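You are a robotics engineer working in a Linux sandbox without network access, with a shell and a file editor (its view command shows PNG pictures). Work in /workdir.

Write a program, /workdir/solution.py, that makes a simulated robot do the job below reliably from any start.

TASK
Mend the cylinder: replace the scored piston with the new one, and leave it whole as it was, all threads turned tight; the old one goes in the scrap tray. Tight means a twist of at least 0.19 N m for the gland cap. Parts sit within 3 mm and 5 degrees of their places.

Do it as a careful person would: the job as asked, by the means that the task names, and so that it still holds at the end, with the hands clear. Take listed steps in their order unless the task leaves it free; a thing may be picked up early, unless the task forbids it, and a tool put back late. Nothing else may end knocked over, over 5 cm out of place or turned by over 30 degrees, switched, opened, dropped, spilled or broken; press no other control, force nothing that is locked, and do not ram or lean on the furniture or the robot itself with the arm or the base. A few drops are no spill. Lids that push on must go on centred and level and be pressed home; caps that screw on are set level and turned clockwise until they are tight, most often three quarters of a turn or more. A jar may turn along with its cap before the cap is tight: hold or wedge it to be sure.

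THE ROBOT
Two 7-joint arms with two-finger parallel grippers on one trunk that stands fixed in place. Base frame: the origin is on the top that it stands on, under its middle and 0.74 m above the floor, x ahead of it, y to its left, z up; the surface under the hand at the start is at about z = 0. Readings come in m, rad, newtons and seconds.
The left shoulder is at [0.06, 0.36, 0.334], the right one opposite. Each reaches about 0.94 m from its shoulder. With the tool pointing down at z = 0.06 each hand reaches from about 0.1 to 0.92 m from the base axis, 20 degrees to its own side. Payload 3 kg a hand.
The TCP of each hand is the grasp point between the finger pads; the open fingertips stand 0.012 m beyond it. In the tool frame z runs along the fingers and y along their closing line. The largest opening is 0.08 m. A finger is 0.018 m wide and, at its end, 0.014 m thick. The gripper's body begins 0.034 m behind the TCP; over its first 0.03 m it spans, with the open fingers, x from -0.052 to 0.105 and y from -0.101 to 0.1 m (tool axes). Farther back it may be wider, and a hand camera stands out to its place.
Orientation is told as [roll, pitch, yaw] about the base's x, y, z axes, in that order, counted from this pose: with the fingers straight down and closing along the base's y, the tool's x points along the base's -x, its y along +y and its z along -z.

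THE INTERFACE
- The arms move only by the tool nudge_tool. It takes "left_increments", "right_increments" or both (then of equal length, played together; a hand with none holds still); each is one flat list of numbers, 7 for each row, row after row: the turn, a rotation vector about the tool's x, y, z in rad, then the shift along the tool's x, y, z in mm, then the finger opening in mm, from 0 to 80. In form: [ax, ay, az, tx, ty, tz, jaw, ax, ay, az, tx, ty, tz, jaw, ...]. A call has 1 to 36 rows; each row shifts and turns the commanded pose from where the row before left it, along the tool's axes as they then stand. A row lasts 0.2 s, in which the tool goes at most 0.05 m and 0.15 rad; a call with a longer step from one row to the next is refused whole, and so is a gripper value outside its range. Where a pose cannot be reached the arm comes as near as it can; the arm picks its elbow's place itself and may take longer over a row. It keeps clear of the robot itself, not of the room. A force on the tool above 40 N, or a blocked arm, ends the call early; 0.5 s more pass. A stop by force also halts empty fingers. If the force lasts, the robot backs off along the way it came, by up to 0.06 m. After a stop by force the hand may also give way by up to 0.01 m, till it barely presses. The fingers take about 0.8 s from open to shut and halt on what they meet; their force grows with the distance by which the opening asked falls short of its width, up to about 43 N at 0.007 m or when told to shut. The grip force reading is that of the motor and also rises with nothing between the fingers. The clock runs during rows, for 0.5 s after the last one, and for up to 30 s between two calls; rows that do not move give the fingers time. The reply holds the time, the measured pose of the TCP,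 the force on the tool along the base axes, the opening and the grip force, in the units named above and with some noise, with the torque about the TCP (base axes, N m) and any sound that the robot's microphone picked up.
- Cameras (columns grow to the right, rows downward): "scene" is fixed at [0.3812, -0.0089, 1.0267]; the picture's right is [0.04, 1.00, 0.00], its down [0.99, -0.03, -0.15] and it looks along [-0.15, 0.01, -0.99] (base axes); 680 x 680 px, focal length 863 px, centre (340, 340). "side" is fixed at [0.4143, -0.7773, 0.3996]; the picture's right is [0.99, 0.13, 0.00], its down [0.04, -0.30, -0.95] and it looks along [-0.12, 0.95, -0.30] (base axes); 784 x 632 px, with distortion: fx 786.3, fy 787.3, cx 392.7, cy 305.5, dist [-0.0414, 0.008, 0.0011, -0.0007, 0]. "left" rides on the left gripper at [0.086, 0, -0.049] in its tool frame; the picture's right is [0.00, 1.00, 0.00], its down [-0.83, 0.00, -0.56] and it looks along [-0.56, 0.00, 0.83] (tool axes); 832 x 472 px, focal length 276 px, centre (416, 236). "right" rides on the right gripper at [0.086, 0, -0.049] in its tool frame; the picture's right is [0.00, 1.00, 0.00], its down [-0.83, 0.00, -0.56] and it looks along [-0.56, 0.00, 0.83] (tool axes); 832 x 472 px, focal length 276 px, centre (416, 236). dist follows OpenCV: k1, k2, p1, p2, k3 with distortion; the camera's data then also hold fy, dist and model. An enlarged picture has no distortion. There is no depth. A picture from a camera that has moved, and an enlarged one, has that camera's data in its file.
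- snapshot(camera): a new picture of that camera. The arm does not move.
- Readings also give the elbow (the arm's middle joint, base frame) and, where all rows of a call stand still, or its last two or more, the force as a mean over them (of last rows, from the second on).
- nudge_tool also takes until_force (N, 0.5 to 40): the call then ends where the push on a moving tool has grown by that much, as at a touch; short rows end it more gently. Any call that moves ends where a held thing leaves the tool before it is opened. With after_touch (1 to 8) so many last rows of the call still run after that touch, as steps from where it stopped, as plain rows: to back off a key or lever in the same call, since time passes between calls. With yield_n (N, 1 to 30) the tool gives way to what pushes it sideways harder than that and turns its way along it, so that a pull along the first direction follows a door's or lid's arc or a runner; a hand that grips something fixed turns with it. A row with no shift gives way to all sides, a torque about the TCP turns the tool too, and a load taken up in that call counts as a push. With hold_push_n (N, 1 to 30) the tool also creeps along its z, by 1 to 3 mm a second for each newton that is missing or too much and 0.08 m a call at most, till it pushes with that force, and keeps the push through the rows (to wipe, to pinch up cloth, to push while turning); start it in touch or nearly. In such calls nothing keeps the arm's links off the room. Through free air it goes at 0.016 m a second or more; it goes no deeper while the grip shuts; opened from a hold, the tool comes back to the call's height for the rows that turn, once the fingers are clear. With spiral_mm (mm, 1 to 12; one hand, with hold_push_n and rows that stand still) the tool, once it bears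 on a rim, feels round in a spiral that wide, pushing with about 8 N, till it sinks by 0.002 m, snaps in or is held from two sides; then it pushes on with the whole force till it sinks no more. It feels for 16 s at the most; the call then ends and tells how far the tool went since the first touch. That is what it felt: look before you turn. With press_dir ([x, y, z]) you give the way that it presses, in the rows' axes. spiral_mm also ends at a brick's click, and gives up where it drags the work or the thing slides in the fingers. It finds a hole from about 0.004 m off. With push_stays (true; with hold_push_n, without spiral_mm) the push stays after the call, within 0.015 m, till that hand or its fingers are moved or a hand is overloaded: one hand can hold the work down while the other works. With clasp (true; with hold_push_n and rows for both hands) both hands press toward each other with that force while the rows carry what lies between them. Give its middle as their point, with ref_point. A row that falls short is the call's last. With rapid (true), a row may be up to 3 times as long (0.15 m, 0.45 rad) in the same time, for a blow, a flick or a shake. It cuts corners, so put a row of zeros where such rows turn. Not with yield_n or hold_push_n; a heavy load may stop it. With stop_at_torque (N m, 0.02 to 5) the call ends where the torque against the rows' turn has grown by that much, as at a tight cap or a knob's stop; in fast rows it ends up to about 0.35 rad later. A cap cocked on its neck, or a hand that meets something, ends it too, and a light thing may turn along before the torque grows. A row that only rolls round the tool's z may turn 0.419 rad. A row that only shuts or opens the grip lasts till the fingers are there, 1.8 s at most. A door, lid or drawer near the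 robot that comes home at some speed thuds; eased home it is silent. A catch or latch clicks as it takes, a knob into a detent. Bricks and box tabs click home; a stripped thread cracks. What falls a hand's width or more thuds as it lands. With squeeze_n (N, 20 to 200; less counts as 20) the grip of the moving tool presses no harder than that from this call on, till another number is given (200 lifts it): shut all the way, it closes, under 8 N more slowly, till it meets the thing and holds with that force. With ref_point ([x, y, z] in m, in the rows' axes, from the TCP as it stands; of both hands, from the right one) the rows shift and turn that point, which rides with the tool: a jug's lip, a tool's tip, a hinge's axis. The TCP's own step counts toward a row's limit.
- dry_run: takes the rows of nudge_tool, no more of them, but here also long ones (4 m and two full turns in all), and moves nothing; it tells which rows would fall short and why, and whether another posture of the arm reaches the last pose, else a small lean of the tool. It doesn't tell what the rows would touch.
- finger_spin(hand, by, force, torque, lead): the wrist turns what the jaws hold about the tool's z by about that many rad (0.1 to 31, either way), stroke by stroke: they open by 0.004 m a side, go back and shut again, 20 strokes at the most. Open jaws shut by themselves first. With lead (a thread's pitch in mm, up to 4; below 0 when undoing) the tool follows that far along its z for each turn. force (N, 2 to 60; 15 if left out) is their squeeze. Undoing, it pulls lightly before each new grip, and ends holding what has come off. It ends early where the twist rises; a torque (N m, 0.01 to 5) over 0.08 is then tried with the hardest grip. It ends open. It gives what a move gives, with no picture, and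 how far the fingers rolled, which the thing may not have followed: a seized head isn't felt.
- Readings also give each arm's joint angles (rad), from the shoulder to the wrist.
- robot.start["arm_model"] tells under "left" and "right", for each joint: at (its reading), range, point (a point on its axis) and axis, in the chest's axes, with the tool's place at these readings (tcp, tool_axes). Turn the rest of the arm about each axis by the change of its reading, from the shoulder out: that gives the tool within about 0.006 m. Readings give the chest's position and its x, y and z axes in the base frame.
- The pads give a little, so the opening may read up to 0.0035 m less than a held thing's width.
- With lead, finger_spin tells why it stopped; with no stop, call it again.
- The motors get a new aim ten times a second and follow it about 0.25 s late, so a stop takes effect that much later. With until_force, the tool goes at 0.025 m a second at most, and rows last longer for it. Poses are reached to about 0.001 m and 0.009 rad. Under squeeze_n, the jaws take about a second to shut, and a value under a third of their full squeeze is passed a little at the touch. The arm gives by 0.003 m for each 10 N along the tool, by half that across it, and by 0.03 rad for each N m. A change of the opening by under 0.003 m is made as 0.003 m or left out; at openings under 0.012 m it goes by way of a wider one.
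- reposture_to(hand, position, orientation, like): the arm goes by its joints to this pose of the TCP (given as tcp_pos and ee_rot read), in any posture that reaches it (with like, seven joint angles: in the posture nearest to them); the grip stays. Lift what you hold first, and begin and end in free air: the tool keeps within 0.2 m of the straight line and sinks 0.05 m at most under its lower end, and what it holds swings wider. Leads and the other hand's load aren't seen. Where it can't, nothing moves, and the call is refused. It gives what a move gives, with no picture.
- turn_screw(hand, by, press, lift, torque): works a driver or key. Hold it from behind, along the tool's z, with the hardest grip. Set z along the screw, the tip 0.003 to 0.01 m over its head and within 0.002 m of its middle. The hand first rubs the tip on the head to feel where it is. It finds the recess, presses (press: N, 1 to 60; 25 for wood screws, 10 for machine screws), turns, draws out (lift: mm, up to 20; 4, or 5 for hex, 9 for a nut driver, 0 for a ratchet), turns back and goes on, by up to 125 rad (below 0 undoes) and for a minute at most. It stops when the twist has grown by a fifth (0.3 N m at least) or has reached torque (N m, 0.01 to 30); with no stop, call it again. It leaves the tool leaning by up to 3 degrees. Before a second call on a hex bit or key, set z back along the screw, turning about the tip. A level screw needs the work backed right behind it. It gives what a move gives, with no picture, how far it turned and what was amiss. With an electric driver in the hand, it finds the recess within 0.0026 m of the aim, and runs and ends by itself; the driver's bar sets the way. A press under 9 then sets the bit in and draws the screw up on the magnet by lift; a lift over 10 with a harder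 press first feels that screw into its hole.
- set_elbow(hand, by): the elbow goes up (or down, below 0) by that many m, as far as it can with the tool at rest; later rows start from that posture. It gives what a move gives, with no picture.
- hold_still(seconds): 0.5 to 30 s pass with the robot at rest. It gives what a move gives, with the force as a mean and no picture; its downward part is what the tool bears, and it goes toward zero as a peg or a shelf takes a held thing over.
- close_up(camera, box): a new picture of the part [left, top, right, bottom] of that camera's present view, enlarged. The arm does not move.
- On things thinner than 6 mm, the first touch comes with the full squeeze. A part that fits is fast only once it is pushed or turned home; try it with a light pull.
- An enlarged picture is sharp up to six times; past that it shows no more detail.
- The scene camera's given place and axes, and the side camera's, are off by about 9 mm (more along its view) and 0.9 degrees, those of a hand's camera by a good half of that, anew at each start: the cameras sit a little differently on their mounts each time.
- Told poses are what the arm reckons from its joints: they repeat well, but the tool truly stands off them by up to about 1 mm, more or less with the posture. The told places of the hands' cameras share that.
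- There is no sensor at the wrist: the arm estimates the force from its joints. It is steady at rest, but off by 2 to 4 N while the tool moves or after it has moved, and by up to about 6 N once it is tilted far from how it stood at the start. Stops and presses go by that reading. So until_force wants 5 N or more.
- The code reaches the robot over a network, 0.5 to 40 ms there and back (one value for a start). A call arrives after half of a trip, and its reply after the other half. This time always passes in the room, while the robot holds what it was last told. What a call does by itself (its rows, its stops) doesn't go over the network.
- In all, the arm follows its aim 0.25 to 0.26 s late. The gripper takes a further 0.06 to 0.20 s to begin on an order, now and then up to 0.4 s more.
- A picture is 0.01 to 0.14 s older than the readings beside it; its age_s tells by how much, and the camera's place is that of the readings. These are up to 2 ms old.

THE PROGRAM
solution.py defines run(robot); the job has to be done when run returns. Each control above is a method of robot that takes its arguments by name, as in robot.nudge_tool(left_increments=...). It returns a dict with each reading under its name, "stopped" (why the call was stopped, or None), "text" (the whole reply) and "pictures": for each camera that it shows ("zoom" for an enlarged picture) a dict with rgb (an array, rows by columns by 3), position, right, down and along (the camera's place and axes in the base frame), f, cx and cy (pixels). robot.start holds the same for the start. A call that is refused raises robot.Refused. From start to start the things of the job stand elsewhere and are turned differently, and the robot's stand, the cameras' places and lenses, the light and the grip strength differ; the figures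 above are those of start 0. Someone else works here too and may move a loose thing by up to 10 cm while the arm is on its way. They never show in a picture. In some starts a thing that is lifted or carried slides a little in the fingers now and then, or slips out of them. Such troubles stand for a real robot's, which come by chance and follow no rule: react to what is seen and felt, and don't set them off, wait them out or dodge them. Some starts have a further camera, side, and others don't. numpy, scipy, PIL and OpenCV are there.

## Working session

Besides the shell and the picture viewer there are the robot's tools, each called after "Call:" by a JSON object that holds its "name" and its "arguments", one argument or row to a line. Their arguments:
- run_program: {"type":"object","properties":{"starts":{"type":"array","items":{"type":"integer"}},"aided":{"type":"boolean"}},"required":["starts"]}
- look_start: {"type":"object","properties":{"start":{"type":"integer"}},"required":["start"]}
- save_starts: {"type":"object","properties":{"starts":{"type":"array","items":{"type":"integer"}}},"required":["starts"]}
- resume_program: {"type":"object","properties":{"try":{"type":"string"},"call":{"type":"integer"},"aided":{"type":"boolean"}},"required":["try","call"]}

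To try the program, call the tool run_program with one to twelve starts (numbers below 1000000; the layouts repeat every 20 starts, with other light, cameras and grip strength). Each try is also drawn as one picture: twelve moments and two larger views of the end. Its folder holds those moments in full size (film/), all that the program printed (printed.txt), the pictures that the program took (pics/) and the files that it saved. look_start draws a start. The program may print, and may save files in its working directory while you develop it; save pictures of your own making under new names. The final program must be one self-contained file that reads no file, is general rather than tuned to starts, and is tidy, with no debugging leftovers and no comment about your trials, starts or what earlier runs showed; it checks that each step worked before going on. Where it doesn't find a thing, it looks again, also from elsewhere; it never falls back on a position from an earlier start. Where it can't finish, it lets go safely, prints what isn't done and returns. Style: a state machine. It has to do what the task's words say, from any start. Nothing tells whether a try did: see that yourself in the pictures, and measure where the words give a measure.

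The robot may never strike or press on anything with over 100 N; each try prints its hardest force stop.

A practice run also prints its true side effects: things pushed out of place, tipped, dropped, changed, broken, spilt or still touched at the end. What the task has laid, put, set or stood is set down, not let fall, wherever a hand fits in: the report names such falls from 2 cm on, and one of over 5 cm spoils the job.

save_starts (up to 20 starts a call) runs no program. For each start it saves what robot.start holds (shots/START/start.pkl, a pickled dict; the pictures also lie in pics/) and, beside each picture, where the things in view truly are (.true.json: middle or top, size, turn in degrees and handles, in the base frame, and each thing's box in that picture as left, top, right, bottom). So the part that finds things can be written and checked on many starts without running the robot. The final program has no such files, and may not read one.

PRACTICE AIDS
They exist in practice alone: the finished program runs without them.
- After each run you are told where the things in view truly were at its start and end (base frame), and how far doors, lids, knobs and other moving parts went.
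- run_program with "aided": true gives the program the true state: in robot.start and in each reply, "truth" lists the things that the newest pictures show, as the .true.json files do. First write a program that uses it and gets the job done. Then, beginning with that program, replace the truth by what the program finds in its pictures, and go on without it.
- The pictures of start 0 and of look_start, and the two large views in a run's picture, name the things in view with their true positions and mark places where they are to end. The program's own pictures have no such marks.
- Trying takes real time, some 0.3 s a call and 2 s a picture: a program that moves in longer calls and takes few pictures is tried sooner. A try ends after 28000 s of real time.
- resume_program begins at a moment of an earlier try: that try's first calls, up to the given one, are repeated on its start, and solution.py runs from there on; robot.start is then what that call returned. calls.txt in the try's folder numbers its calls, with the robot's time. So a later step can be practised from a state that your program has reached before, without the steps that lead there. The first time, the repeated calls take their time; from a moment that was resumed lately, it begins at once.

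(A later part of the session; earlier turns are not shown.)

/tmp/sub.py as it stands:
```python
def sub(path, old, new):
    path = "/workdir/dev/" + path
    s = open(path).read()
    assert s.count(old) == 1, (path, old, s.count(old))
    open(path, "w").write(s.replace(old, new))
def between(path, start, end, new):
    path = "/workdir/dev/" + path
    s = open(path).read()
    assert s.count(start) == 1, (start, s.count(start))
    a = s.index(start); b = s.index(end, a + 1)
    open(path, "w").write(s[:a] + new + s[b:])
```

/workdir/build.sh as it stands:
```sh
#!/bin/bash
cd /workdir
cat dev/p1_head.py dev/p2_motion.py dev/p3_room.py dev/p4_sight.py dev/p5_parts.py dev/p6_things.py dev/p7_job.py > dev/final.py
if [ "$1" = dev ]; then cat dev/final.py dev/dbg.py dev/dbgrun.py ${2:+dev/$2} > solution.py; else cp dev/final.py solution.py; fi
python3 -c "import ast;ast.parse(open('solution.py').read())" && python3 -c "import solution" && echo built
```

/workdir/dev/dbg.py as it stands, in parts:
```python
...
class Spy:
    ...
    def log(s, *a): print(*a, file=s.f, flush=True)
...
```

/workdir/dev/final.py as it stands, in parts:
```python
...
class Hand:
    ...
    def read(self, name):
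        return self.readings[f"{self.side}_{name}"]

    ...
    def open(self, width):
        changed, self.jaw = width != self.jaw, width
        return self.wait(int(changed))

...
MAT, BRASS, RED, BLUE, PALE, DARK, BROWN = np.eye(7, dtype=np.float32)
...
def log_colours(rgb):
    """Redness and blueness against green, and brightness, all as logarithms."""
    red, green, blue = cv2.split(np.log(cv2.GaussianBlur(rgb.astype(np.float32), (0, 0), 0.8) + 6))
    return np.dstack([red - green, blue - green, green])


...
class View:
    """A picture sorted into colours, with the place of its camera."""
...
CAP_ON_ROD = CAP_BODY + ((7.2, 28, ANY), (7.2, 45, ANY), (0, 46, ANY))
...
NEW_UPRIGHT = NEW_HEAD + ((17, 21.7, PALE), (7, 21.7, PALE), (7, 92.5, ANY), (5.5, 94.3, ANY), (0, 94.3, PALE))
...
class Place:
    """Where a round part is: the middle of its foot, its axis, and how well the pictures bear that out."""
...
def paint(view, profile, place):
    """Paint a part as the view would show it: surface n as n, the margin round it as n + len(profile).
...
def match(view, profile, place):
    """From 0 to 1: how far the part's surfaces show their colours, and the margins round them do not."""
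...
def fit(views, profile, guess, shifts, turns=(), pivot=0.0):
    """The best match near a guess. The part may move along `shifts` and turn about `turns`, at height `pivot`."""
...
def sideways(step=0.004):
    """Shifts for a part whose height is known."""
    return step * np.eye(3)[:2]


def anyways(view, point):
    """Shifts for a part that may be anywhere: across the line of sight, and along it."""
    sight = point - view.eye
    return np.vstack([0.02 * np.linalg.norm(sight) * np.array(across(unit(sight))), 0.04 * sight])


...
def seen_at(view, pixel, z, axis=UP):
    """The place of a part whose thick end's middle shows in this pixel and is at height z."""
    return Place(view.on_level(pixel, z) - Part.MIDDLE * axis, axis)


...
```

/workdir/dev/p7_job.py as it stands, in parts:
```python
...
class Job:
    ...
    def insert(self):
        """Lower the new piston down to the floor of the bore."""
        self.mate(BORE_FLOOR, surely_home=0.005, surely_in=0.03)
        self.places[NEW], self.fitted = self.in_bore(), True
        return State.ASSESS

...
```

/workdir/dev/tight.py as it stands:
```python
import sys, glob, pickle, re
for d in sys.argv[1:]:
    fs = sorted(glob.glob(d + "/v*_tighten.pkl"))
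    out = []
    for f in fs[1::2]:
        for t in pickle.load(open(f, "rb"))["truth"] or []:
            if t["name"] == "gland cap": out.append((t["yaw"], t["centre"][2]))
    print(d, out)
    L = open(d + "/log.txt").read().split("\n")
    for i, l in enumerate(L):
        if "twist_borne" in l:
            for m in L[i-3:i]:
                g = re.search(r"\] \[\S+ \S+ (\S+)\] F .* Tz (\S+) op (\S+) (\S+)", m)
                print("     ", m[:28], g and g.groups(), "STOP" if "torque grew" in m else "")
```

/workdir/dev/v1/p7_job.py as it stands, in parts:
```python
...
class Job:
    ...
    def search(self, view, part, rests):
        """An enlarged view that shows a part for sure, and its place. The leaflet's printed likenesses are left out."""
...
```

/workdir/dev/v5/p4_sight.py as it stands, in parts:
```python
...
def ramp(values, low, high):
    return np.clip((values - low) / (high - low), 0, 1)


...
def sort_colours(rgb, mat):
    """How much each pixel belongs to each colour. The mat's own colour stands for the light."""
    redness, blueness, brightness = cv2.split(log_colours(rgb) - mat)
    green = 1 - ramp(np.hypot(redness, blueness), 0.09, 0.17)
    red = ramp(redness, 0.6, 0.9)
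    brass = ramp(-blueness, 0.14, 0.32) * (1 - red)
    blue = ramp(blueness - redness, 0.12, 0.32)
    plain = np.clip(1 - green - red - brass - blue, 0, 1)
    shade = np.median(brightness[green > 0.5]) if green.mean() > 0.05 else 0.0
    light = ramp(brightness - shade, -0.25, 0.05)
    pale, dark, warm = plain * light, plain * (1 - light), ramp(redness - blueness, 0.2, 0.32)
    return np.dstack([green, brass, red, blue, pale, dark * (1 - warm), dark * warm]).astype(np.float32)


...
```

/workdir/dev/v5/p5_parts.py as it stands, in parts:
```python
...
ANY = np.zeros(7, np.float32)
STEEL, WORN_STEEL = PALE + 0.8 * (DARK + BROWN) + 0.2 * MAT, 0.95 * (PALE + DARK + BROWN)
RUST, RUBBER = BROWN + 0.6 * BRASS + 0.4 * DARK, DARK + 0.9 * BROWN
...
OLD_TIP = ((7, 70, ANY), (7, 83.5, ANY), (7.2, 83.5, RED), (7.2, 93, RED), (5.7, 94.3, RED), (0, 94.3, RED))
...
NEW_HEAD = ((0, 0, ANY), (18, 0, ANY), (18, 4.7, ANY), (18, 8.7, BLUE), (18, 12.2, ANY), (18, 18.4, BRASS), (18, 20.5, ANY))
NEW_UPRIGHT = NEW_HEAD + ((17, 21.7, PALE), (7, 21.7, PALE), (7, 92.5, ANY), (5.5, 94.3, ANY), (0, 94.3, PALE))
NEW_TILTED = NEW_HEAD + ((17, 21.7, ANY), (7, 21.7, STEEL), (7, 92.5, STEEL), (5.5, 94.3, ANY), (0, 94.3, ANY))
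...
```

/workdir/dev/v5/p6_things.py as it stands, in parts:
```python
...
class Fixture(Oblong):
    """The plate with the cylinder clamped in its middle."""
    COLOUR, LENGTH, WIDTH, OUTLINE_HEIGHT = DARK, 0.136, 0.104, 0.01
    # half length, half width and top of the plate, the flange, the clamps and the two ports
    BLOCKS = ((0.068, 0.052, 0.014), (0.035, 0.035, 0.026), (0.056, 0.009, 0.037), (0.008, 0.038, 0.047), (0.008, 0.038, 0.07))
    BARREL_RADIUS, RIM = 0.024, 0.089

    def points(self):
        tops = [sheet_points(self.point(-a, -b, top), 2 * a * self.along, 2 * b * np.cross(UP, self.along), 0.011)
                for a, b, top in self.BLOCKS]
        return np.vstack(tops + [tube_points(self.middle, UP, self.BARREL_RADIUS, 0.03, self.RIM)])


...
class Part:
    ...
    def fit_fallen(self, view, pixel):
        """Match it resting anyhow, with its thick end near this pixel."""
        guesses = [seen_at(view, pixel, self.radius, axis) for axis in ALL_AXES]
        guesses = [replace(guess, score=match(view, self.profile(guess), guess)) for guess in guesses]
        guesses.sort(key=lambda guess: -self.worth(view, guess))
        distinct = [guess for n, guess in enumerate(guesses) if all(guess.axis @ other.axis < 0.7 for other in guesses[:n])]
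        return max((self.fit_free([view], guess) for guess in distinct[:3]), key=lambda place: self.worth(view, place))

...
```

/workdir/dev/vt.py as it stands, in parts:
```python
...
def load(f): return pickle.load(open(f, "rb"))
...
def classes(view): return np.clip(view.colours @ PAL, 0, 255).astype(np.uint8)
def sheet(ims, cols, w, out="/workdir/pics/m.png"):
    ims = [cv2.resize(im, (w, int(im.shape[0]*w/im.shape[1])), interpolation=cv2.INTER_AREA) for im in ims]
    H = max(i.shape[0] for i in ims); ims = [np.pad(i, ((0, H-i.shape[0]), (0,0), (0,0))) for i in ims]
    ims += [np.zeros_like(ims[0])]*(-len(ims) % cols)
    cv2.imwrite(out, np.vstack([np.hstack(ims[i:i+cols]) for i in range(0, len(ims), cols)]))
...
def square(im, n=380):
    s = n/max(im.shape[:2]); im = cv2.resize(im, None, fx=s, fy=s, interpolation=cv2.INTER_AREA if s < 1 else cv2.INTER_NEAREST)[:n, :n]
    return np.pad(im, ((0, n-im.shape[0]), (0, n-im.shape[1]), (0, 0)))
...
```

```bash
cd /workdir && python3 dev/tight.py runs/025_* | grep -v "^  " ; python3 dev/tight.py runs/025_start125 runs/025_start126 runs/025_start127 runs/025_start129 runs/025_start138
```

```text
runs/025_start125 [(-99.0, 0.092), (-100.0, 0.087)]
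runs/025_start126 [(-50.0, 0.092), (-51.0, 0.087)]
runs/025_start127 [(-59.0, 0.092), (-60.0, 0.087)]
runs/025_start128 [(-101.0, 0.092), (-104.0, 0.087)]
runs/025_start129 [(-134.0, 0.092), (-135.0, 0.087)]
runs/025_start130 [(-66.0, 0.092), (-68.0, 0.087)]
runs/025_start131 [(-70.0, 0.092), (-71.0, 0.087)]
runs/025_start132 [(-127.0, 0.092), (-129.0, 0.087)]
runs/025_start133 [(-63.0, 0.092), (-64.0, 0.087)]
runs/025_start134 [(-55.0, 0.092), (-57.0, 0.087)]
runs/025_start135 [(-56.0, 0.092), (-58.0, 0.087)]
runs/025_start138 [(-145.0, 0.092), (-146.0, 0.087)]
runs/025_start125 [(-99.0, 0.092), (-100.0, 0.087)]
      123 l  {'stop_at_torque': 0. ('-2.466', '0.28', '0.0545', '24.5') STOP
      124 l   t 213.0 [0.2346, -0. ('-2.735', '0.27', '0.0545', '25.0') 
      125 l   t 214.5 [0.2346, -0. ('-2.735', '0.26', '0.0653', '0.0') 
      128 l  {'stop_at_torque': 0. ('-0.066', '-0.14', '0.0541', '24.8') STOP
      129 l   t 222.6 [0.236, -0.0 ('-0.325', '0.23', '0.0538', '22.6') 
      130 l   t 224.1 [0.2348, -0. ('-0.333', '0.03', '0.0647', '0.1') 
      133 l  {'stop_at_torque': 0. ('0.278', '-0.3', '0.0545', '25.8') STOP
      134 l   t 230.9 [0.2344, -0. ('0.016', '0.39', '0.0531', '23.9') 
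      135 l   t 232.4 [0.2344, -0. ('0.007', '-0.1', '0.0653', '0.1') 
runs/025_start126 [(-50.0, 0.092), (-51.0, 0.087)]
      123 l  {'stop_at_torque': 0. ('-0.122', '0.12', '0.0542', '22.1') STOP
      124 l   t 213.8 [0.2862, -0. ('-0.402', '0.14', '0.0542', '22.3') 
      125 l   t 215.3 [0.2862, -0. ('-0.402', '0.15', '0.0653', '0.1') 
      128 l  {'stop_at_torque': 0. ('0.514', '0.0', '0.0542', '21.3') STOP
      129 l   t 221.2 [0.2864, 0.0 ('0.231', '-0.03', '0.0542', '22.0') 
      130 l   t 222.7 [0.2864, 0.0 ('0.231', '0.0', '0.0653', '0.1') 
      137 l  {'stop_at_torque': 0. ('-0.81', '-0.12', '0.0533', '21.7') STOP
      138 l   t 240.9 [0.2854, -0. ('-1.074', '0.2', '0.0533', '22.6') 
      139 l   t 242.4 [0.2854, -0. ('-1.082', '-0.11', '0.0653', '0.0') 
      142 l  {'stop_at_torque': 0. ('0.735', '-0.32', '0.0545', '32.4') STOP
      143 l   t 249.2 [0.2856, 0.0 ('0.478', '0.36', '0.0533', '29.1') 
      144 l   t 250.8 [0.2856, 0.0 ('0.461', '-0.08', '0.0653', '0.1') 
runs/025_start127 [(-59.0, 0.092), (-60.0, 0.087)]
      110 l  {'stop_at_torque': 0. ('-2.84', '0.06', '0.0536', '21.9') STOP
      111 l   t 198.4 [0.3343, -0. ('-3.122', '-0.04', '0.0536', '22.4') 
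      112 l   t 199.9 [0.3343, -0. ('-3.122', '-0.04', '0.0646', '0.0') 
      116 l  {'stop_at_torque': 0. ('3.054', '-0.23', '0.0535', '21.4') STOP
      117 l   t 214.1 [0.3357, -0. ('2.794', '0.38', '0.0541', '23.5') 
      118 l   t 215.6 [0.3349, -0. ('2.786', '-0.03', '0.0651', '0.0') 
runs/025_start129 [(-134.0, 0.092), (-135.0, 0.087)]
      117 l  {'stop_at_torque': 0. ('-2.235', '-0.25', '0.0545', '26.2') STOP
      118 l   t 224.2 [0.3346, -0. ('-2.49', '0.5', '0.0539', '24.4') 
      119 l   t 225.7 [0.3349, -0. ('-2.499', '0.08', '0.065', '0.0') 
runs/025_start138 [(-145.0, 0.092), (-146.0, 0.087)]
      145 l  {'stop_at_torque': 0. ('-2.478', '-0.55', '0.0543', '22.7') STOP
      146 l   t 254.6 [0.333, -0.0 ('-2.735', '0.11', '0.0536', '24.4') 
      147 l   t 256.6 [0.333, -0.0 ('-2.733', '-0.17', '0.0654', '0.0') 
      150 l  {'stop_at_torque': 0. ('1.131', '-0.18', '0.054', '27.3') STOP
      151 l   t 264.2 [0.3344, -0. ('0.878', '0.43', '0.054', '27.8') 
      152 l   t 265.7 [0.3349, -0. ('0.852', '0.03', '0.065', '0.1') 
```

```bash
cd /workdir && cat > /tmp/g.py <<'EOF'
import glob,re,sys,numpy as np
from collections import defaultdict
S=defaultdict(list)
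for f in sorted(sum((glob.glob(p+'/log.txt') for p in sys.argv[1:]),[])):
    st=None; n=0; views=[]
    for l in open(f):
        if l.startswith('=='):
            if st=='assess': views.append(n)
            st=l.split()[1]; n=0
        if 'snapshot' in l: n+=1
        m=re.search(r'(cap_on_cylinder|fit_level|fit_jointly) (.*?) ?foot.*tilt (\d+) score (\S+)',l)
        if m and float(m.group(4))>0.5: S[(st,m.group(1),m.group(2).strip())].append((float(m.group(4)),f.split('/')[1]))
    print(f.split('/')[1],views+[n])
for k,v in sorted(S.items()):
    v.sort(); print(k,len(v),'median',v[len(v)//2][0],'lowest',v[:4])
EOF
python3 /tmp/g.py 'runs/023_*' 'runs/024_*' 'runs/025_*'
```

```text
023_start101 [1, 2, 2, 2, 1, 1]
023_start112 [1, 1, 1, 1, 1, 1, 1, 1, 1, 1, 1, 1]
023_start113 [1, 1, 1, 1, 1, 1]
024_start112 [1, 1, 1, 1, 1, 1, 1]
024_start114 [1, 1, 1, 1, 1, 1]
024_start115 [1, 1, 1, 1, 1, 1]
024_start116 [1, 1, 1, 1, 1, 1]
024_start117 [1, 1, 1, 1, 1, 1]
024_start118 [1, 1, 1, 1, 1, 1]
024_start119 [1, 1, 1, 1, 1, 1]
024_start120 [1, 1, 1, 1, 1, 1]
024_start121 [1, 2, 2, 2, 1, 1]
024_start122 [1, 1, 1, 1, 1, 1, 1]
024_start123 [1, 1, 1, 1, 1, 1, 2, 1]
024_start124 [1, 1, 1, 1, 1, 1, 1]
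025_start125 [1, 1, 1, 1, 1, 1]
025_start126 [1, 1, 1, 1, 1, 1, 1]
025_start127 [1, 1, 1, 1, 1, 1]
025_start128 [1, 1, 1, 1, 1, 1]
025_start129 [1, 1, 1, 1, 1, 1]
025_start130 [1, 1, 1, 1, 1, 1]
025_start131 [1, 1, 1, 1, 1, 1]
025_start132 [1, 1, 1, 1, 1, 1]
025_start133 [1, 1, 1, 1, 1, 1]
025_start134 [1, 1, 1, 1, 1, 1]
025_start135 [1, 1, 1, 1, 1, 1]
025_start138 [1, 2, 2, 2, 1, 1]
('assess', 'cap_on_cylinder', '') 54 median 0.9 lowest [(0.71, '023_start113'), (0.78, '023_start113'), (0.86, '025_start130'), (0.86, '025_start130')]
('assess', 'fit_level', 'gland cap') 94 median 0.91 lowest [(0.85, '024_start123'), (0.89, '023_start112'), (0.9, '023_start113'), (0.9, '024_start112')]
('assess', 'fit_level', 'new piston') 93 median 0.8 lowest [(0.51, '024_start121'), (0.52, '023_start101'), (0.52, '024_start121'), (0.53, '023_start101')]
('measure', 'cap_on_cylinder', '') 78 median 0.94 lowest [(0.92, '025_start127'), (0.93, '024_start118'), (0.93, '024_start118'), (0.93, '024_start119')]
('take', 'fit_level', 'gland cap') 40 median 0.94 lowest [(0.93, '023_start112'), (0.93, '023_start112'), (0.93, '023_start112'), (0.93, '023_start112')]
('take', 'fit_level', 'new piston') 32 median 0.73 lowest [(0.6, '025_start128'), (0.65, '025_start130'), (0.67, '024_start117'), (0.67, '024_start124')]
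('tighten', 'cap_on_cylinder', '') 62 median 0.94 lowest [(0.92, '024_start117'), (0.93, '023_start112'), (0.93, '023_start112'), (0.93, '023_start112')]
('unscrew', 'cap_on_cylinder', '') 31 median 0.94 lowest [(0.92, '023_start113'), (0.92, '024_start118'), (0.93, '023_start112'), (0.93, '023_start112')]
```

```bash
cd /workdir && grep -n "cap_on_cyl\|==" runs/023_start113/log.txt | head -20; cat > /tmp/d.py <<'EOF'
import sys; sys.path.insert(0,'/workdir/dev')
from vt import *
ims=[]
for d,n in (('023_start113',None),('025_start133',None)):
    d='/workdir/runs/'+d
    fs=sorted(glob.glob(d+'/v*_assess.pkl'))
    mat=np.median(log_colours(load(fs[0])["cam"]["rgb"][:236]),axis=(0,1))
    for f in (fs[3],fs[-2]):
        w=load(f); close=View(w['cam'],mat,np.zeros(6))
        print(f, w['cam']['rgb'].shape)
        ims += [square(w['cam']['rgb'][:,:,::-1].copy()), square(classes(close))]
sheet(ims,4,380)
EOF
python3 /tmp/d.py
```

```text
1:== prepare wanted None cpu 0.3
3:== assess wanted None cpu 0.3
7:== measure wanted None cpu 1.0
12:    cap_on_cylinder  foot [ 0.3358 -0.0475  0.0733] axis [0. 0. 1.] tilt 0 score 0.94 
16:    cap_on_cylinder  foot [ 0.3354 -0.0524  0.0736] axis [0. 0. 1.] tilt 0 score 0.94 
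17:== assess wanted None cpu 1.8
21:    cap_on_cylinder  foot [ 0.3369 -0.0499  0.07  ] axis [0. 0. 1.] tilt 0 score 0.78 
28:== unscrew wanted None cpu 2.5
32:    cap_on_cylinder  foot [ 0.3354 -0.0496  0.0746] axis [0. 0. 1.] tilt 0 score 0.92 
48:== put_down wanted None cpu 3.0
56:== assess wanted None cpu 3.5
60:    cap_on_cylinder  foot [ 0.3372 -0.0503  0.0781] axis [0. 0. 1.] tilt 0 score 0.05 
66:== take wanted scored piston cpu 4.3
74:== scrap wanted scored piston cpu 4.4
82:== assess wanted scored piston cpu 4.5
86:    cap_on_cylinder  foot [ 0.3464 -0.049   0.0541] axis [0. 0. 1.] tilt 0 score 0.05 
92:== take wanted new piston cpu 5.3
104:== insert wanted new piston cpu 5.7
111:== assess wanted new piston cpu 5.7
115:    cap_on_cylinder  foot [ 0.3312 -0.0489  0.1001] axis [0. 0. 1.] tilt 0 score 0.05 
/workdir/runs/023_start113/v014_assess.pkl (472, 832, 3)
/workdir/runs/023_start113/v122_assess.pkl (472, 832, 3)
/workdir/runs/025_start133/v016_assess.pkl (472, 832, 3)
/workdir/runs/025_start133/v133_assess.pkl (472, 832, 3)
```

View /workdir/pics/m.png

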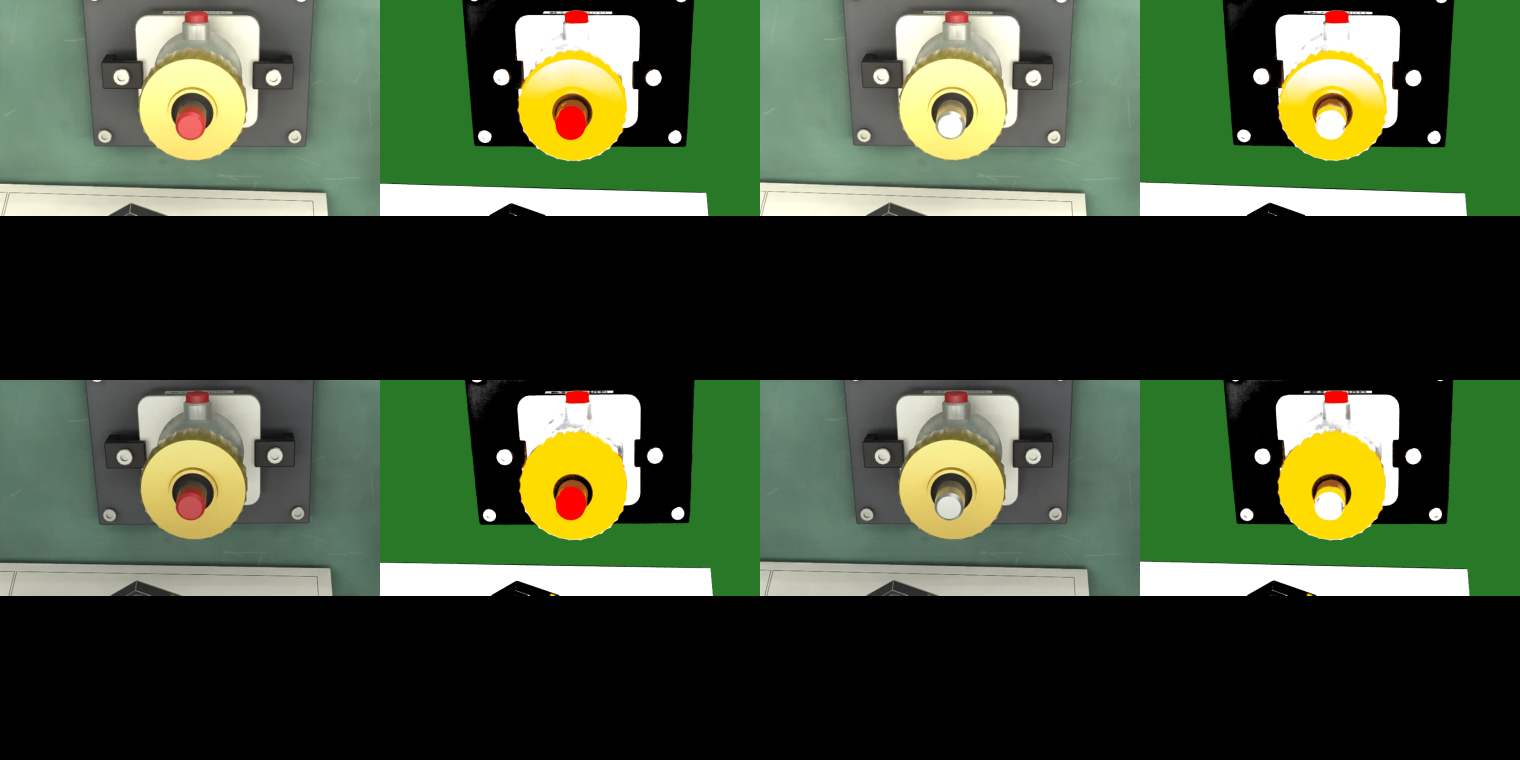

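```bash
cd /workdir && cat > /tmp/d.py <<'EOF'
import sys; sys.path.insert(0,'/workdir/dev')
from vt import *
seen={}
for d in sorted(glob.glob('/workdir/runs/0*_start*')):
    fs=sorted(glob.glob(d+'/v*_assess.pkl'))
    s=int(d.split('start')[1])
    if len(fs)<2 or s in seen or 'prepare' not in open(d+'/log.txt').readline(): continue
    v=load(fs[0]); w=load(fs[1])
    mat=np.median(log_colours(v["cam"]["rgb"][:236]),axis=(0,1))
    lc=log_colours(w['cam']['rgb'])-mat
    close=View(w['cam'],mat,np.zeros(6))
    try:
        px=np.argwhere(close.colours@BRASS>0.5).mean(0)[::-1]
        g=fit([close],CAP_ON_ROD,seen_at(close,px,0.087),sideways()); c=fit([close],CAP_ON_ROD,g,anyways(close,g.foot))
    except Exception as e: print(d,e); continue
    labels,win,_=paint(close,CAP_ON_ROD,c); m=labels==3
    b=lc[win][m][:,1]; rgb=w['cam']['rgb'][win][m]
    pale=(close.colours@PALE>0.9)&(w['cam']['rgb'][...,1]>200); 
    pm=np.zeros_like(pale); pm[win]=labels>0; pale&=~pm
    bp=lc[pale][:,1] if pale.any() else np.array([np.nan])
    seen[s]=1
    print(f"{d[14:]:13} matG {np.exp(mat[2])-6:4.0f} mat {mat[:2].round(2)} score {c.score:.2f} capblue p50/p95 {np.percentile(b,[50,95]).round(2)} clipG {np.mean(rgb[:,1]>=250):.2f} pale blue p2/p50 {np.percentile(bp,[2,50]).round(2)}")
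EOF
python3 /tmp/d.py | sort -k3 -n | awk '{print}' | tail -45
```

```text
022_start100  matG   91 mat [-0.29 -0.08] score 0.91 capblue p50/p95 [-0.54 -0.41] clipG 0.00 pale blue p2/p50 [0.04 0.05]
024_start119  matG   97 mat [-0.2 -0.2] score 0.90 capblue p50/p95 [-0.53 -0.37] clipG 0.00 pale blue p2/p50 [0.08 0.09]
022_start110  matG   98 mat [-0.31 -0.13] score 0.90 capblue p50/p95 [-0.51 -0.39] clipG 0.00 pale blue p2/p50 [0.05 0.06]
024_start118  matG   98 mat [-0.08 -0.21] score 0.88 capblue p50/p95 [-0.48 -0.32] clipG 0.00 pale blue p2/p50 [0.06 0.07]
024_start120  matG  100 mat [-0.26 -0.1 ] score 0.91 capblue p50/p95 [-0.54 -0.43] clipG 0.00 pale blue p2/p50 [0.07 0.07]
025_start131  matG  103 mat [-0.24 -0.13] score 0.92 capblue p50/p95 [-0.44 -0.38] clipG 0.00 pale blue p2/p50 [0.05 0.05]
024_start114  matG  104 mat [-0.27 -0.12] score 0.90 capblue p50/p95 [-0.49 -0.42] clipG 0.00 pale blue p2/p50 [0.06 0.06]
022_start107  matG  105 mat [-0.3  -0.13] score 0.89 capblue p50/p95 [-0.42 -0.3 ] clipG 0.00 pale blue p2/p50 [0.07 0.08]
024_start124  matG  107 mat [-0.18 -0.22] score 0.90 capblue p50/p95 [-0.45 -0.32] clipG 0.00 pale blue p2/p50 [0.07 0.08]
025_start134  matG  108 mat [-0.16 -0.23] score 0.90 capblue p50/p95 [-0.36 -0.3 ] clipG 0.00 pale blue p2/p50 [0.07 0.09]
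014_start2    matG  109 mat [-0.21 -0.19] score 0.90 capblue p50/p95 [-0.52 -0.4 ] clipG 0.00 pale blue p2/p50 [nan nan]
022_start105  matG  109 mat [-0.24 -0.18] score 0.91 capblue p50/p95 [-0.53 -0.43] clipG 0.00 pale blue p2/p50 [nan nan]
022_start111  matG  109 mat [-0.17 -0.18] score 0.91 capblue p50/p95 [-0.47 -0.38] clipG 0.00 pale blue p2/p50 [0.06 0.07]
025_start135  matG  109 mat [-0.3  -0.08] score 0.90 capblue p50/p95 [-0.5 -0.4] clipG 0.00 pale blue p2/p50 [0.05 0.05]
024_start123  matG  113 mat [-0.25 -0.14] score 0.91 capblue p50/p95 [-0.51 -0.4 ] clipG 0.00 pale blue p2/p50 [0.06 0.06]
025_start125  matG  113 mat [-0.21 -0.2 ] score 0.89 capblue p50/p95 [-0.39 -0.32] clipG 0.00 pale blue p2/p50 [0.07 0.07]
022_start109  matG  114 mat [-0.23 -0.16] score 0.89 capblue p50/p95 [-0.44 -0.33] clipG 0.03 pale blue p2/p50 [0.05 0.07]
022_start106  matG  115 mat [-0.19 -0.18] score 0.90 capblue p50/p95 [-0.52 -0.38] clipG 0.00 pale blue p2/p50 [0.06 0.07]
024_start115  matG  115 mat [-0.23 -0.16] score 0.91 capblue p50/p95 [-0.47 -0.36] clipG 0.00 pale blue p2/p50 [0.06 0.07]
025_start128  matG  119 mat [-0.23 -0.15] score 0.89 capblue p50/p95 [-0.39 -0.28] clipG 0.00 pale blue p2/p50 [0.06 0.07]
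025_start133  matG  120 mat [-0.26 -0.14] score 0.90 capblue p50/p95 [-0.46 -0.34] clipG 0.00 pale blue p2/p50 [0.06 0.07]
024_start116  matG  121 mat [-0.28 -0.12] score 0.90 capblue p50/p95 [-0.47 -0.36] clipG 0.01 pale blue p2/p50 [0.05 0.06]
024_start122  matG  121 mat [-0.28 -0.12] score 0.90 capblue p50/p95 [-0.52 -0.32] clipG 0.00 pale blue p2/p50 [0.04 0.05]
012_start0    matG  122 mat [-0.21 -0.16] score 0.91 capblue p50/p95 [-0.49 -0.36] clipG 0.00 pale blue p2/p50 [0.06 0.07]
025_start127  matG  122 mat [-0.21 -0.14] score 0.88 capblue p50/p95 [-0.4  -0.27] clipG 0.00 pale blue p2/p50 [0.07 0.08]
014_start4    matG  123 mat [-0.23 -0.13] score 0.92 capblue p50/p95 [-0.49 -0.41] clipG 0.00 pale blue p2/p50 [0.05 0.05]
022_start108  matG  123 mat [-0.29 -0.14] score 0.89 capblue p50/p95 [-0.41 -0.28] clipG 0.22 pale blue p2/p50 [0.05 0.06]
022_start104  matG  126 mat [-0.24 -0.15] score 0.91 capblue p50/p95 [-0.49 -0.39] clipG 0.00 pale blue p2/p50 [0.04 0.06]
025_start130  matG  126 mat [-0.28 -0.08] score 0.89 capblue p50/p95 [-0.39 -0.29] clipG 0.00 pale blue p2/p50 [0.04 0.06]
024_start121  matG  127 mat [-0.28 -0.08] score 0.90 capblue p50/p95 [-0.51 -0.36] clipG 0.00 pale blue p2/p50 [0.04 0.05]
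025_start132  matG  127 mat [-0.24 -0.14] score 0.90 capblue p50/p95 [-0.5 -0.4] clipG 0.00 pale blue p2/p50 [0.05 0.05]
022_start102  matG  128 mat [-0.17 -0.18] score 0.90 capblue p50/p95 [-0.51 -0.4 ] clipG 0.00 pale blue p2/p50 [0.06 0.07]
023_start112  matG  128 mat [-0.3  -0.12] score 0.90 capblue p50/p95 [-0.46 -0.35] clipG 0.00 pale blue p2/p50 [0.05 0.06]
025_start138  matG  131 mat [-0.25 -0.12] score 0.90 capblue p50/p95 [-0.46 -0.35] clipG 0.00 pale blue p2/p50 [0.05 0.07]
012_start3    matG  132 mat [-0.22 -0.13] score 0.89 capblue p50/p95 [-0.41 -0.28] clipG 0.32 pale blue p2/p50 [0.05 0.06]
025_start126  matG  132 mat [-0.23 -0.16] score 0.91 capblue p50/p95 [-0.51 -0.4 ] clipG 0.00 pale blue p2/p50 [0.06 0.07]
022_start103  matG  136 mat [-0.27 -0.15] score 0.84 capblue p50/p95 [-0.38 -0.22] clipG 0.00 pale blue p2/p50 [0.06 0.08]
012_start1    matG  137 mat [-0.25 -0.14] score 0.90 capblue p50/p95 [-0.47 -0.35] clipG 0.03 pale blue p2/p50 [0.05 0.06]
025_start129  matG  140 mat [-0.24 -0.13] score 0.90 capblue p50/p95 [-0.45 -0.32] clipG 0.00 pale blue p2/p50 [0.05 0.07]
014_start8    matG  145 mat [-0.28 -0.14] score 0.79 capblue p50/p95 [-0.3  -0.15] clipG 0.82 pale blue p2/p50 [0.05 0.07]
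024_start117  matG  154 mat [-0.22 -0.13] score 0.90 capblue p50/p95 [-0.45 -0.33] clipG 0.03 pale blue p2/p50 [0.04 0.05]
023_start113  matG  157 mat [-0.24 -0.16] score 0.73 capblue p50/p95 [-0.34 -0.14] clipG 0.66 pale blue p2/p50 [0.05 0.09]
022_start101  matG  166 mat [-0.22 -0.16] score 0.90 capblue p50/p95 [-0.49 -0.35] clipG 0.04 pale blue p2/p50 [0.04 0.06]
```

```bash
cd /workdir && cat > /tmp/d2.py <<'EOF'
import sys; sys.path.insert(0,'/workdir/dev')
from vt import *
for name in ('023_start113','014_start8','022_start103','012_start3','022_start108','025_start133','022_start100'):
    d='/workdir/runs/'+name
    fs=sorted(glob.glob(d+'/v*_assess.pkl')); out=[]
    for gain in (1,1.1,1.2,0.7):
        v=load(fs[0]); w=load(fs[1])
        for x in (v,w): x['cam']['rgb']=np.clip(x['cam']['rgb']*gain,0,255).astype(np.uint8)
        mat=np.median(log_colours(v["cam"]["rgb"][:236]),axis=(0,1))
        close=View(w['cam'],mat,np.zeros(6))
        px=np.argwhere(close.colours@BRASS>0.5).mean(0)[::-1]
        g=fit([close],CAP_ON_ROD,seen_at(close,px,0.087),sideways()); c=fit([close],CAP_ON_ROD,g,anyways(close,g.foot))
        out.append(round(float(c.score),2))
    print(name,out)
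EOF
python3 /tmp/d2.py; cat > /tmp/e.py <<'EOF'
import sys; sys.path.insert(0,'/tmp')
from sub import *
sub("p4_sight.py", '''    red = ramp(redness, 0.6, 0.9)
    brass = ramp(-blueness, 0.14, 0.32) * (1 - red)
''', '''    red, glare = ramp(redness, 0.6, 0.9), ramp(rgb[..., 1].astype(np.float32), 215, 245)
    brass = ramp(0.16 * glare - blueness, 0.14, 0.32) * (1 - red)
''')
EOF
python3 /tmp/e.py; python3 /tmp/d2.py
```

```text
023_start113 [0.73, 0.63, 0.52, 0.73]
014_start8 [0.79, 0.57, 0.34, 0.79]
022_start103 [0.84, 0.79, 0.69, 0.83]
012_start3 [0.89, 0.81, 0.7, 0.89]
022_start108 [0.89, 0.82, 0.71, 0.89]
025_start133 [0.9, 0.9, 0.88, 0.9]
022_start100 [0.91, 0.91, 0.91, 0.91]
023_start113 [0.89, 0.82, 0.72, 0.73]
014_start8 [0.89, 0.87, 0.77, 0.79]
022_start103 [0.9, 0.9, 0.86, 0.83]
012_start3 [0.9, 0.9, 0.88, 0.89]
022_start108 [0.9, 0.9, 0.88, 0.89]
025_start133 [0.9, 0.9, 0.9, 0.9]
022_start100 [0.91, 0.91, 0.91, 0.91]
```

```bash
cd /workdir && cat > /tmp/d3.py <<'EOF'
import sys; sys.path.insert(0,'/workdir/dev')
from vt import *
import re
new_sort=sort_colours
ns={}; exec(open('/workdir/dev/v5/p1_head.py').read()+open('/workdir/dev/v5/p4_sight.py').read(),ns); old_sort=ns['sort_colours']
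import vt
res=[]; ims=[]
for d in sorted(glob.glob('/workdir/runs/02[2345]_start*')):
    fs=sorted(glob.glob(d+'/v*.pkl')); mat=np.median(log_colours(load(fs[0])["cam"]["rgb"][:236]),axis=(0,1))
    L=open(d+'/log.txt').read().split('\n'); st=None
    for i,l in enumerate(L):
        if l.startswith('=='): st=l.split()[1]
        if st=='take' and 'fit_level new piston' in l and 'tilt 0' in l:
            n=int(L[i-1].split()[0]); w=load(f'{d}/v{n:03d}_take.pkl'); foot=np.array([float(x) for x in re.search(r'foot \[(.*?)\]',l).group(1).split()])
            logged=float(re.search(r'score (\S+)',l).group(1))
            close=View(w['cam'],mat,np.zeros(6))
            offs=np.linspace(-1,1,9)*0.016
            g=max((Place(foot+[x,y,0]) for x,y in product(offs,offs)),key=lambda g:match(close,NEW_UPRIGHT,g))
            a=fit([close],NEW_UPRIGHT,g,anyways(close,g.foot))
            cl=classes(close)
            close.colours=old_sort(w['cam']['rgb'],mat); b=fit([close],NEW_UPRIGHT,a,anyways(close,g.foot))
            res.append((round(float(a.score),2),round(float(b.score),2),logged,d[14:],w['cam']['rgb'][:,:,::-1].copy(),cl))
            break
res.sort(key=lambda r:r[0])
for r in res: print(r[:4])
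sheet([im for r in res[:4] for im in r[4:]],2,700)
EOF
python3 /tmp/d3.py
```

```text
(0.68, 0.68, 0.67, '022_start104')
(0.68, 0.68, 0.67, '024_start117')
(0.68, 0.68, 0.67, '024_start124')
(0.69, 0.69, 0.66, '022_start105')
(0.69, 0.69, 0.6, '025_start128')
(0.69, 0.69, 0.65, '025_start130')
(0.7, 0.7, 0.67, '022_start108')
(0.7, 0.7, 0.69, '022_start109')
(0.7, 0.7, 0.7, '023_start112')
(0.7, 0.7, 0.67, '025_start125')
(0.7, 0.7, 0.71, '025_start138')
(0.72, 0.72, 0.7, '024_start112')
(0.72, 0.72, 0.71, '024_start116')
(0.72, 0.72, 0.67, '025_start132')
(0.73, 0.73, 0.71, '022_start111')
(0.74, 0.75, 0.73, '024_start114')
(0.74, 0.74, 0.72, '024_start118')
(0.74, 0.74, 0.72, '025_start134')
(0.75, 0.75, 0.72, '025_start126')
(0.76, 0.76, 0.74, '022_start110')
(0.76, 0.76, 0.75, '025_start127')
(0.77, 0.77, 0.76, '025_start135')
(0.78, 0.78, 0.76, '022_start102')
(0.78, 0.78, 0.77, '025_start131')
(0.79, 0.79, 0.78, '022_start107')
(0.79, 0.79, 0.79, '024_start115')
(0.8, 0.8, 0.79, '024_start119')
(0.81, 0.81, 0.8, '022_start103')
(0.82, 0.82, 0.84, '023_start101')
(0.82, 0.82, 0.83, '023_start113')
(0.83, 0.83, 0.79, '022_start106')
(0.83, 0.83, 0.81, '024_start120')
(0.83, 0.83, 0.81, '024_start123')
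(0.83, 0.83, 0.81, '025_start129')
(0.84, 0.85, 0.83, '025_start133')
(0.85, 0.85, 0.85, '022_start101')
(0.85, 0.85, 0.82, '024_start122')
(0.87, 0.87, 0.85, '022_start100')
(0.87, 0.87, 0.84, '024_start121')
```

View /workdir/pics/m.png

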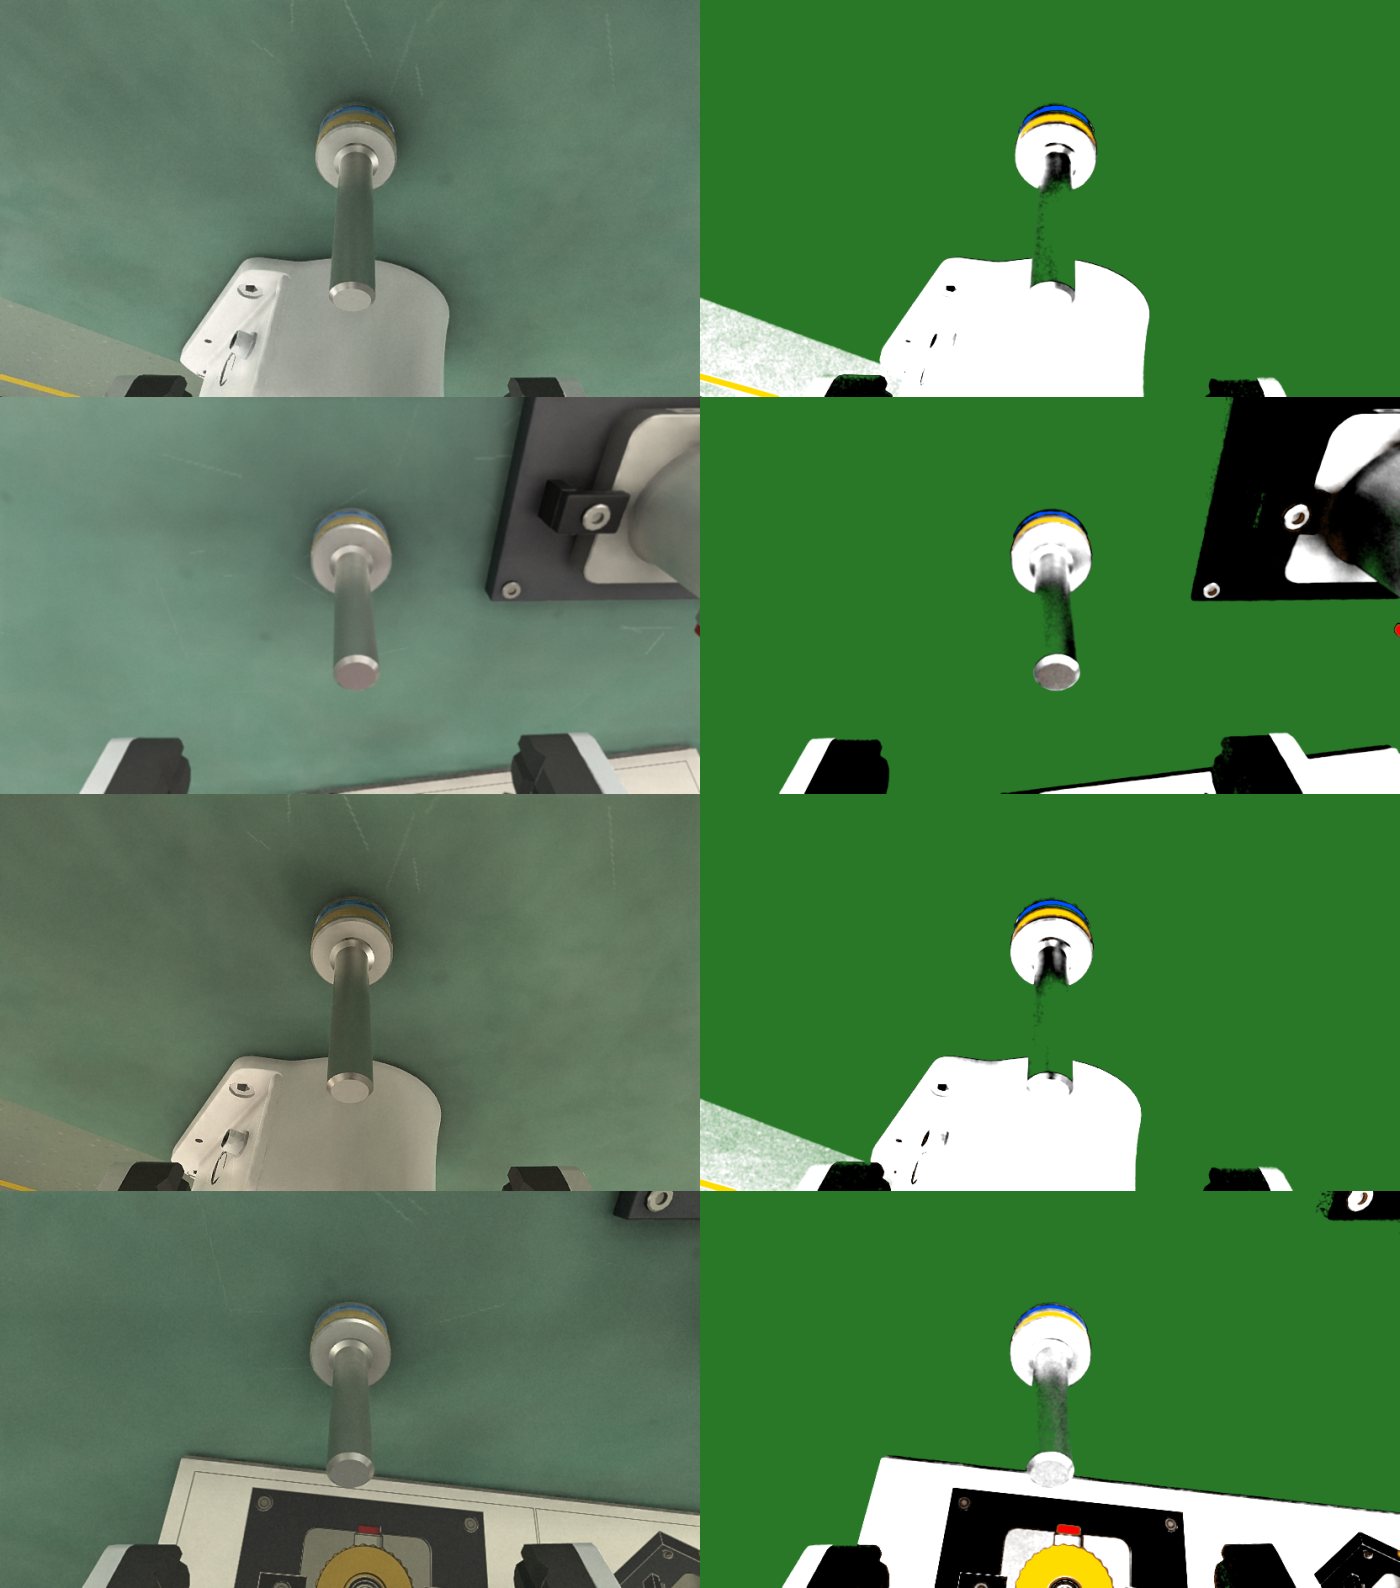

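```bash
cd /workdir && ./build.sh && cat > /tmp/lint.py <<'EOF'
import ast,re,collections
src=open('/workdir/solution.py').read(); tree=ast.parse(src)
uses=collections.Counter()
for n in ast.walk(tree):
    if isinstance(n,ast.Name) and isinstance(n.ctx,ast.Load): uses[n.id]+=1
    if isinstance(n,ast.Attribute) and isinstance(n.ctx,ast.Load): uses[n.attr]+=1
    if isinstance(n,ast.keyword) and n.arg: uses['kw:'+n.arg]+=1
states={m.lower() for m in re.findall(r'    (\w+) = auto',src)}
for n in ast.walk(tree):
    if isinstance(n,(ast.FunctionDef,ast.ClassDef)) and not uses[n.name] and n.name not in states and not n.name.startswith('__'): print('unused def',n.name)
    if isinstance(n,ast.Name) and isinstance(n.ctx,ast.Store) and not uses[n.id] and n.id!='_': print('unused name',n.id,n.lineno)
    if isinstance(n,ast.Attribute) and isinstance(n.ctx,ast.Store) and not uses[n.attr]: print('unused attr',n.attr,n.lineno)
    if isinstance(n,(ast.Import,ast.ImportFrom)):
        for a in n.names:
            if not uses[a.asname or a.name]: print('unused import',a.name)
    if isinstance(n,ast.FunctionDef):
        loads={x.id for x in ast.walk(n) if isinstance(x,ast.Name) and isinstance(x.ctx,ast.Load)}
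        for a in n.args.args:
            if a.arg not in loads and a.arg not in('self','cls'): print('unused arg',n.name,a.arg)
        for x in ast.walk(n):
            if isinstance(x,ast.Name) and isinstance(x.ctx,ast.Store) and x.id not in loads and x.id!='_': print('unused local',n.name,x.id)
for i,l in enumerate(src.split('\n'),1):
    if len(l)>120: print('long',i,len(l),l.strip()[:60])
    if l!=l.rstrip(): print('trailing',i)
print(len(src.split('\n')),'lines')
EOF
python3 /tmp/lint.py; grep -n "print(\|open(" solution.py | grep -v "\.open(\|def open"
```

```text
built
long 412 123 OLD_PISTON = ((0, 0, ANY), (18, 0, RUST), (18, 22, RUST), (9
long 413 124 NEW_HEAD = ((0, 0, ANY), (18, 0, ANY), (18, 4.7, ANY), (18, 
long 576 127 BLOCKS = ((0.068, 0.052, 0.014), (0.035, 0.035, 0.026), (0.0
long 677 124 distinct = [guess for n, guess in enumerate(guesses) if all(
1414 lines
836:                print("Done: the new piston is in, the cap is tight and the scored piston is in the scrap tray.")
843:                print(f"{state.name}: {trouble}")
997:            print("The cap does not sit on its thread.")
1015:            print("The cap is stuck short of its place.")
1057:                print(f"While stopping: {trouble}")
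1061:        print(f"Not finished: {'; '.join(left) or 'the last check was not passed'}.")
1087:            print("The new piston is not on the table: feeling for it in the bore.")
```

```bash
cd /workdir && cat > /tmp/e.py <<'EOF'
import sys; sys.path.insert(0,'/tmp')
from sub import *
between("p5_parts.py", "OLD_PISTON = ", "NEW_UPRIGHT = ", '''OLD_HEAD = ((0, 0, ANY), (18, 0, RUST), (18, 22, RUST), (9, 22, RUST))
OLD_PISTON = OLD_HEAD + ((7, 24, ANY), (7, 83.5, WORN_STEEL)) + OLD_TIP[2:]
NEW_HEAD = ((0, 0, ANY), (18, 0, ANY), (18, 4.7, ANY), (18, 8.7, BLUE), (18, 12.2, ANY), (18, 18.4, BRASS),
            (18, 20.5, ANY))
''')
sub("p6_things.py", '''    BLOCKS = ((0.068, 0.052, 0.014), (0.035, 0.035, 0.026), (0.056, 0.009, 0.037), (0.008, 0.038, 0.047), (0.008, 0.038, 0.07))
''', '''    BLOCKS = ((0.068, 0.052, 0.014), (0.035, 0.035, 0.026), (0.056, 0.009, 0.037),
              (0.008, 0.038, 0.047), (0.008, 0.038, 0.07))
''')
sub("p6_things.py", '''        distinct = [guess for n, guess in enumerate(guesses) if all(guess.axis @ other.axis < 0.7 for other in guesses[:n])]
''', '''        distinct = [guess for n, guess in enumerate(guesses)
                    if all(guess.axis @ better.axis < 0.7 for better in guesses[:n])]
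''')
EOF
python3 /tmp/e.py && ./build.sh && python3 /tmp/lint.py && ./build.sh dev && python3 /tmp/b.py | grep -c choose; cat dev/chaos.py
```

```text
built
1418 lines
built
20


SEED, ODDS = 3, dict(cap=0.8, old=0.9, new=0.7)
def CHAOS(job, spy):
    rng = np.random.default_rng([SEED] + [int(abs(x) * 1e4) for x in spy.start["left_tcp_pos"] + spy.start["right_tcp_pos"]])
    plan = {}
    for key, part in (("cap", CAP), ("old", OLD), ("new", NEW)):
        if rng.random() < ODDS[key]: plan[part] = int(rng.integers(4, 16))
    late_cap = rng.random() < 0.5
    spy.log("chaos plan", {p.name: n for p, n in plan.items()}, "late cap", late_cap)
    real = Spy.__getattr__(spy, "nudge_tool")
    def nudge(**kw):
        part = job.hold and job.hold.part
        if part in plan and set(kw) == {"left_increments"} and (part is not CAP or job.fitted == late_cap):
            rows = np.reshape(kw["left_increments"], (-1, 7)).copy()
            moving = np.flatnonzero(np.abs(rows[:, :6]).max(axis=1) > 0)
            k = plan[part]
            if k < len(moving) or (len(moving) and spy.tag not in ("take", "unscrew")):
                k = moving[min(k, len(moving) - 1)]
                del plan[part]
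                rows[k:, 6] = job.hold.grip.width * 1000 + 14
                rows = np.vstack([rows[:k + 3], [[0] * 6 + [rows[k, 6]]] * 2, [[0] * 7] * 2])
                spy.log("   CHAOS drop", part.name, "row", k); _trace.append("DROP")
                r = dict(real(left_increments=rows[:36].ravel().tolist())); r["stopped"] = "the held thing left the tool (injected)"
                return r
            plan[part] -= len(moving)
        return real(**kw)
    spy.nudge_tool = nudge
```

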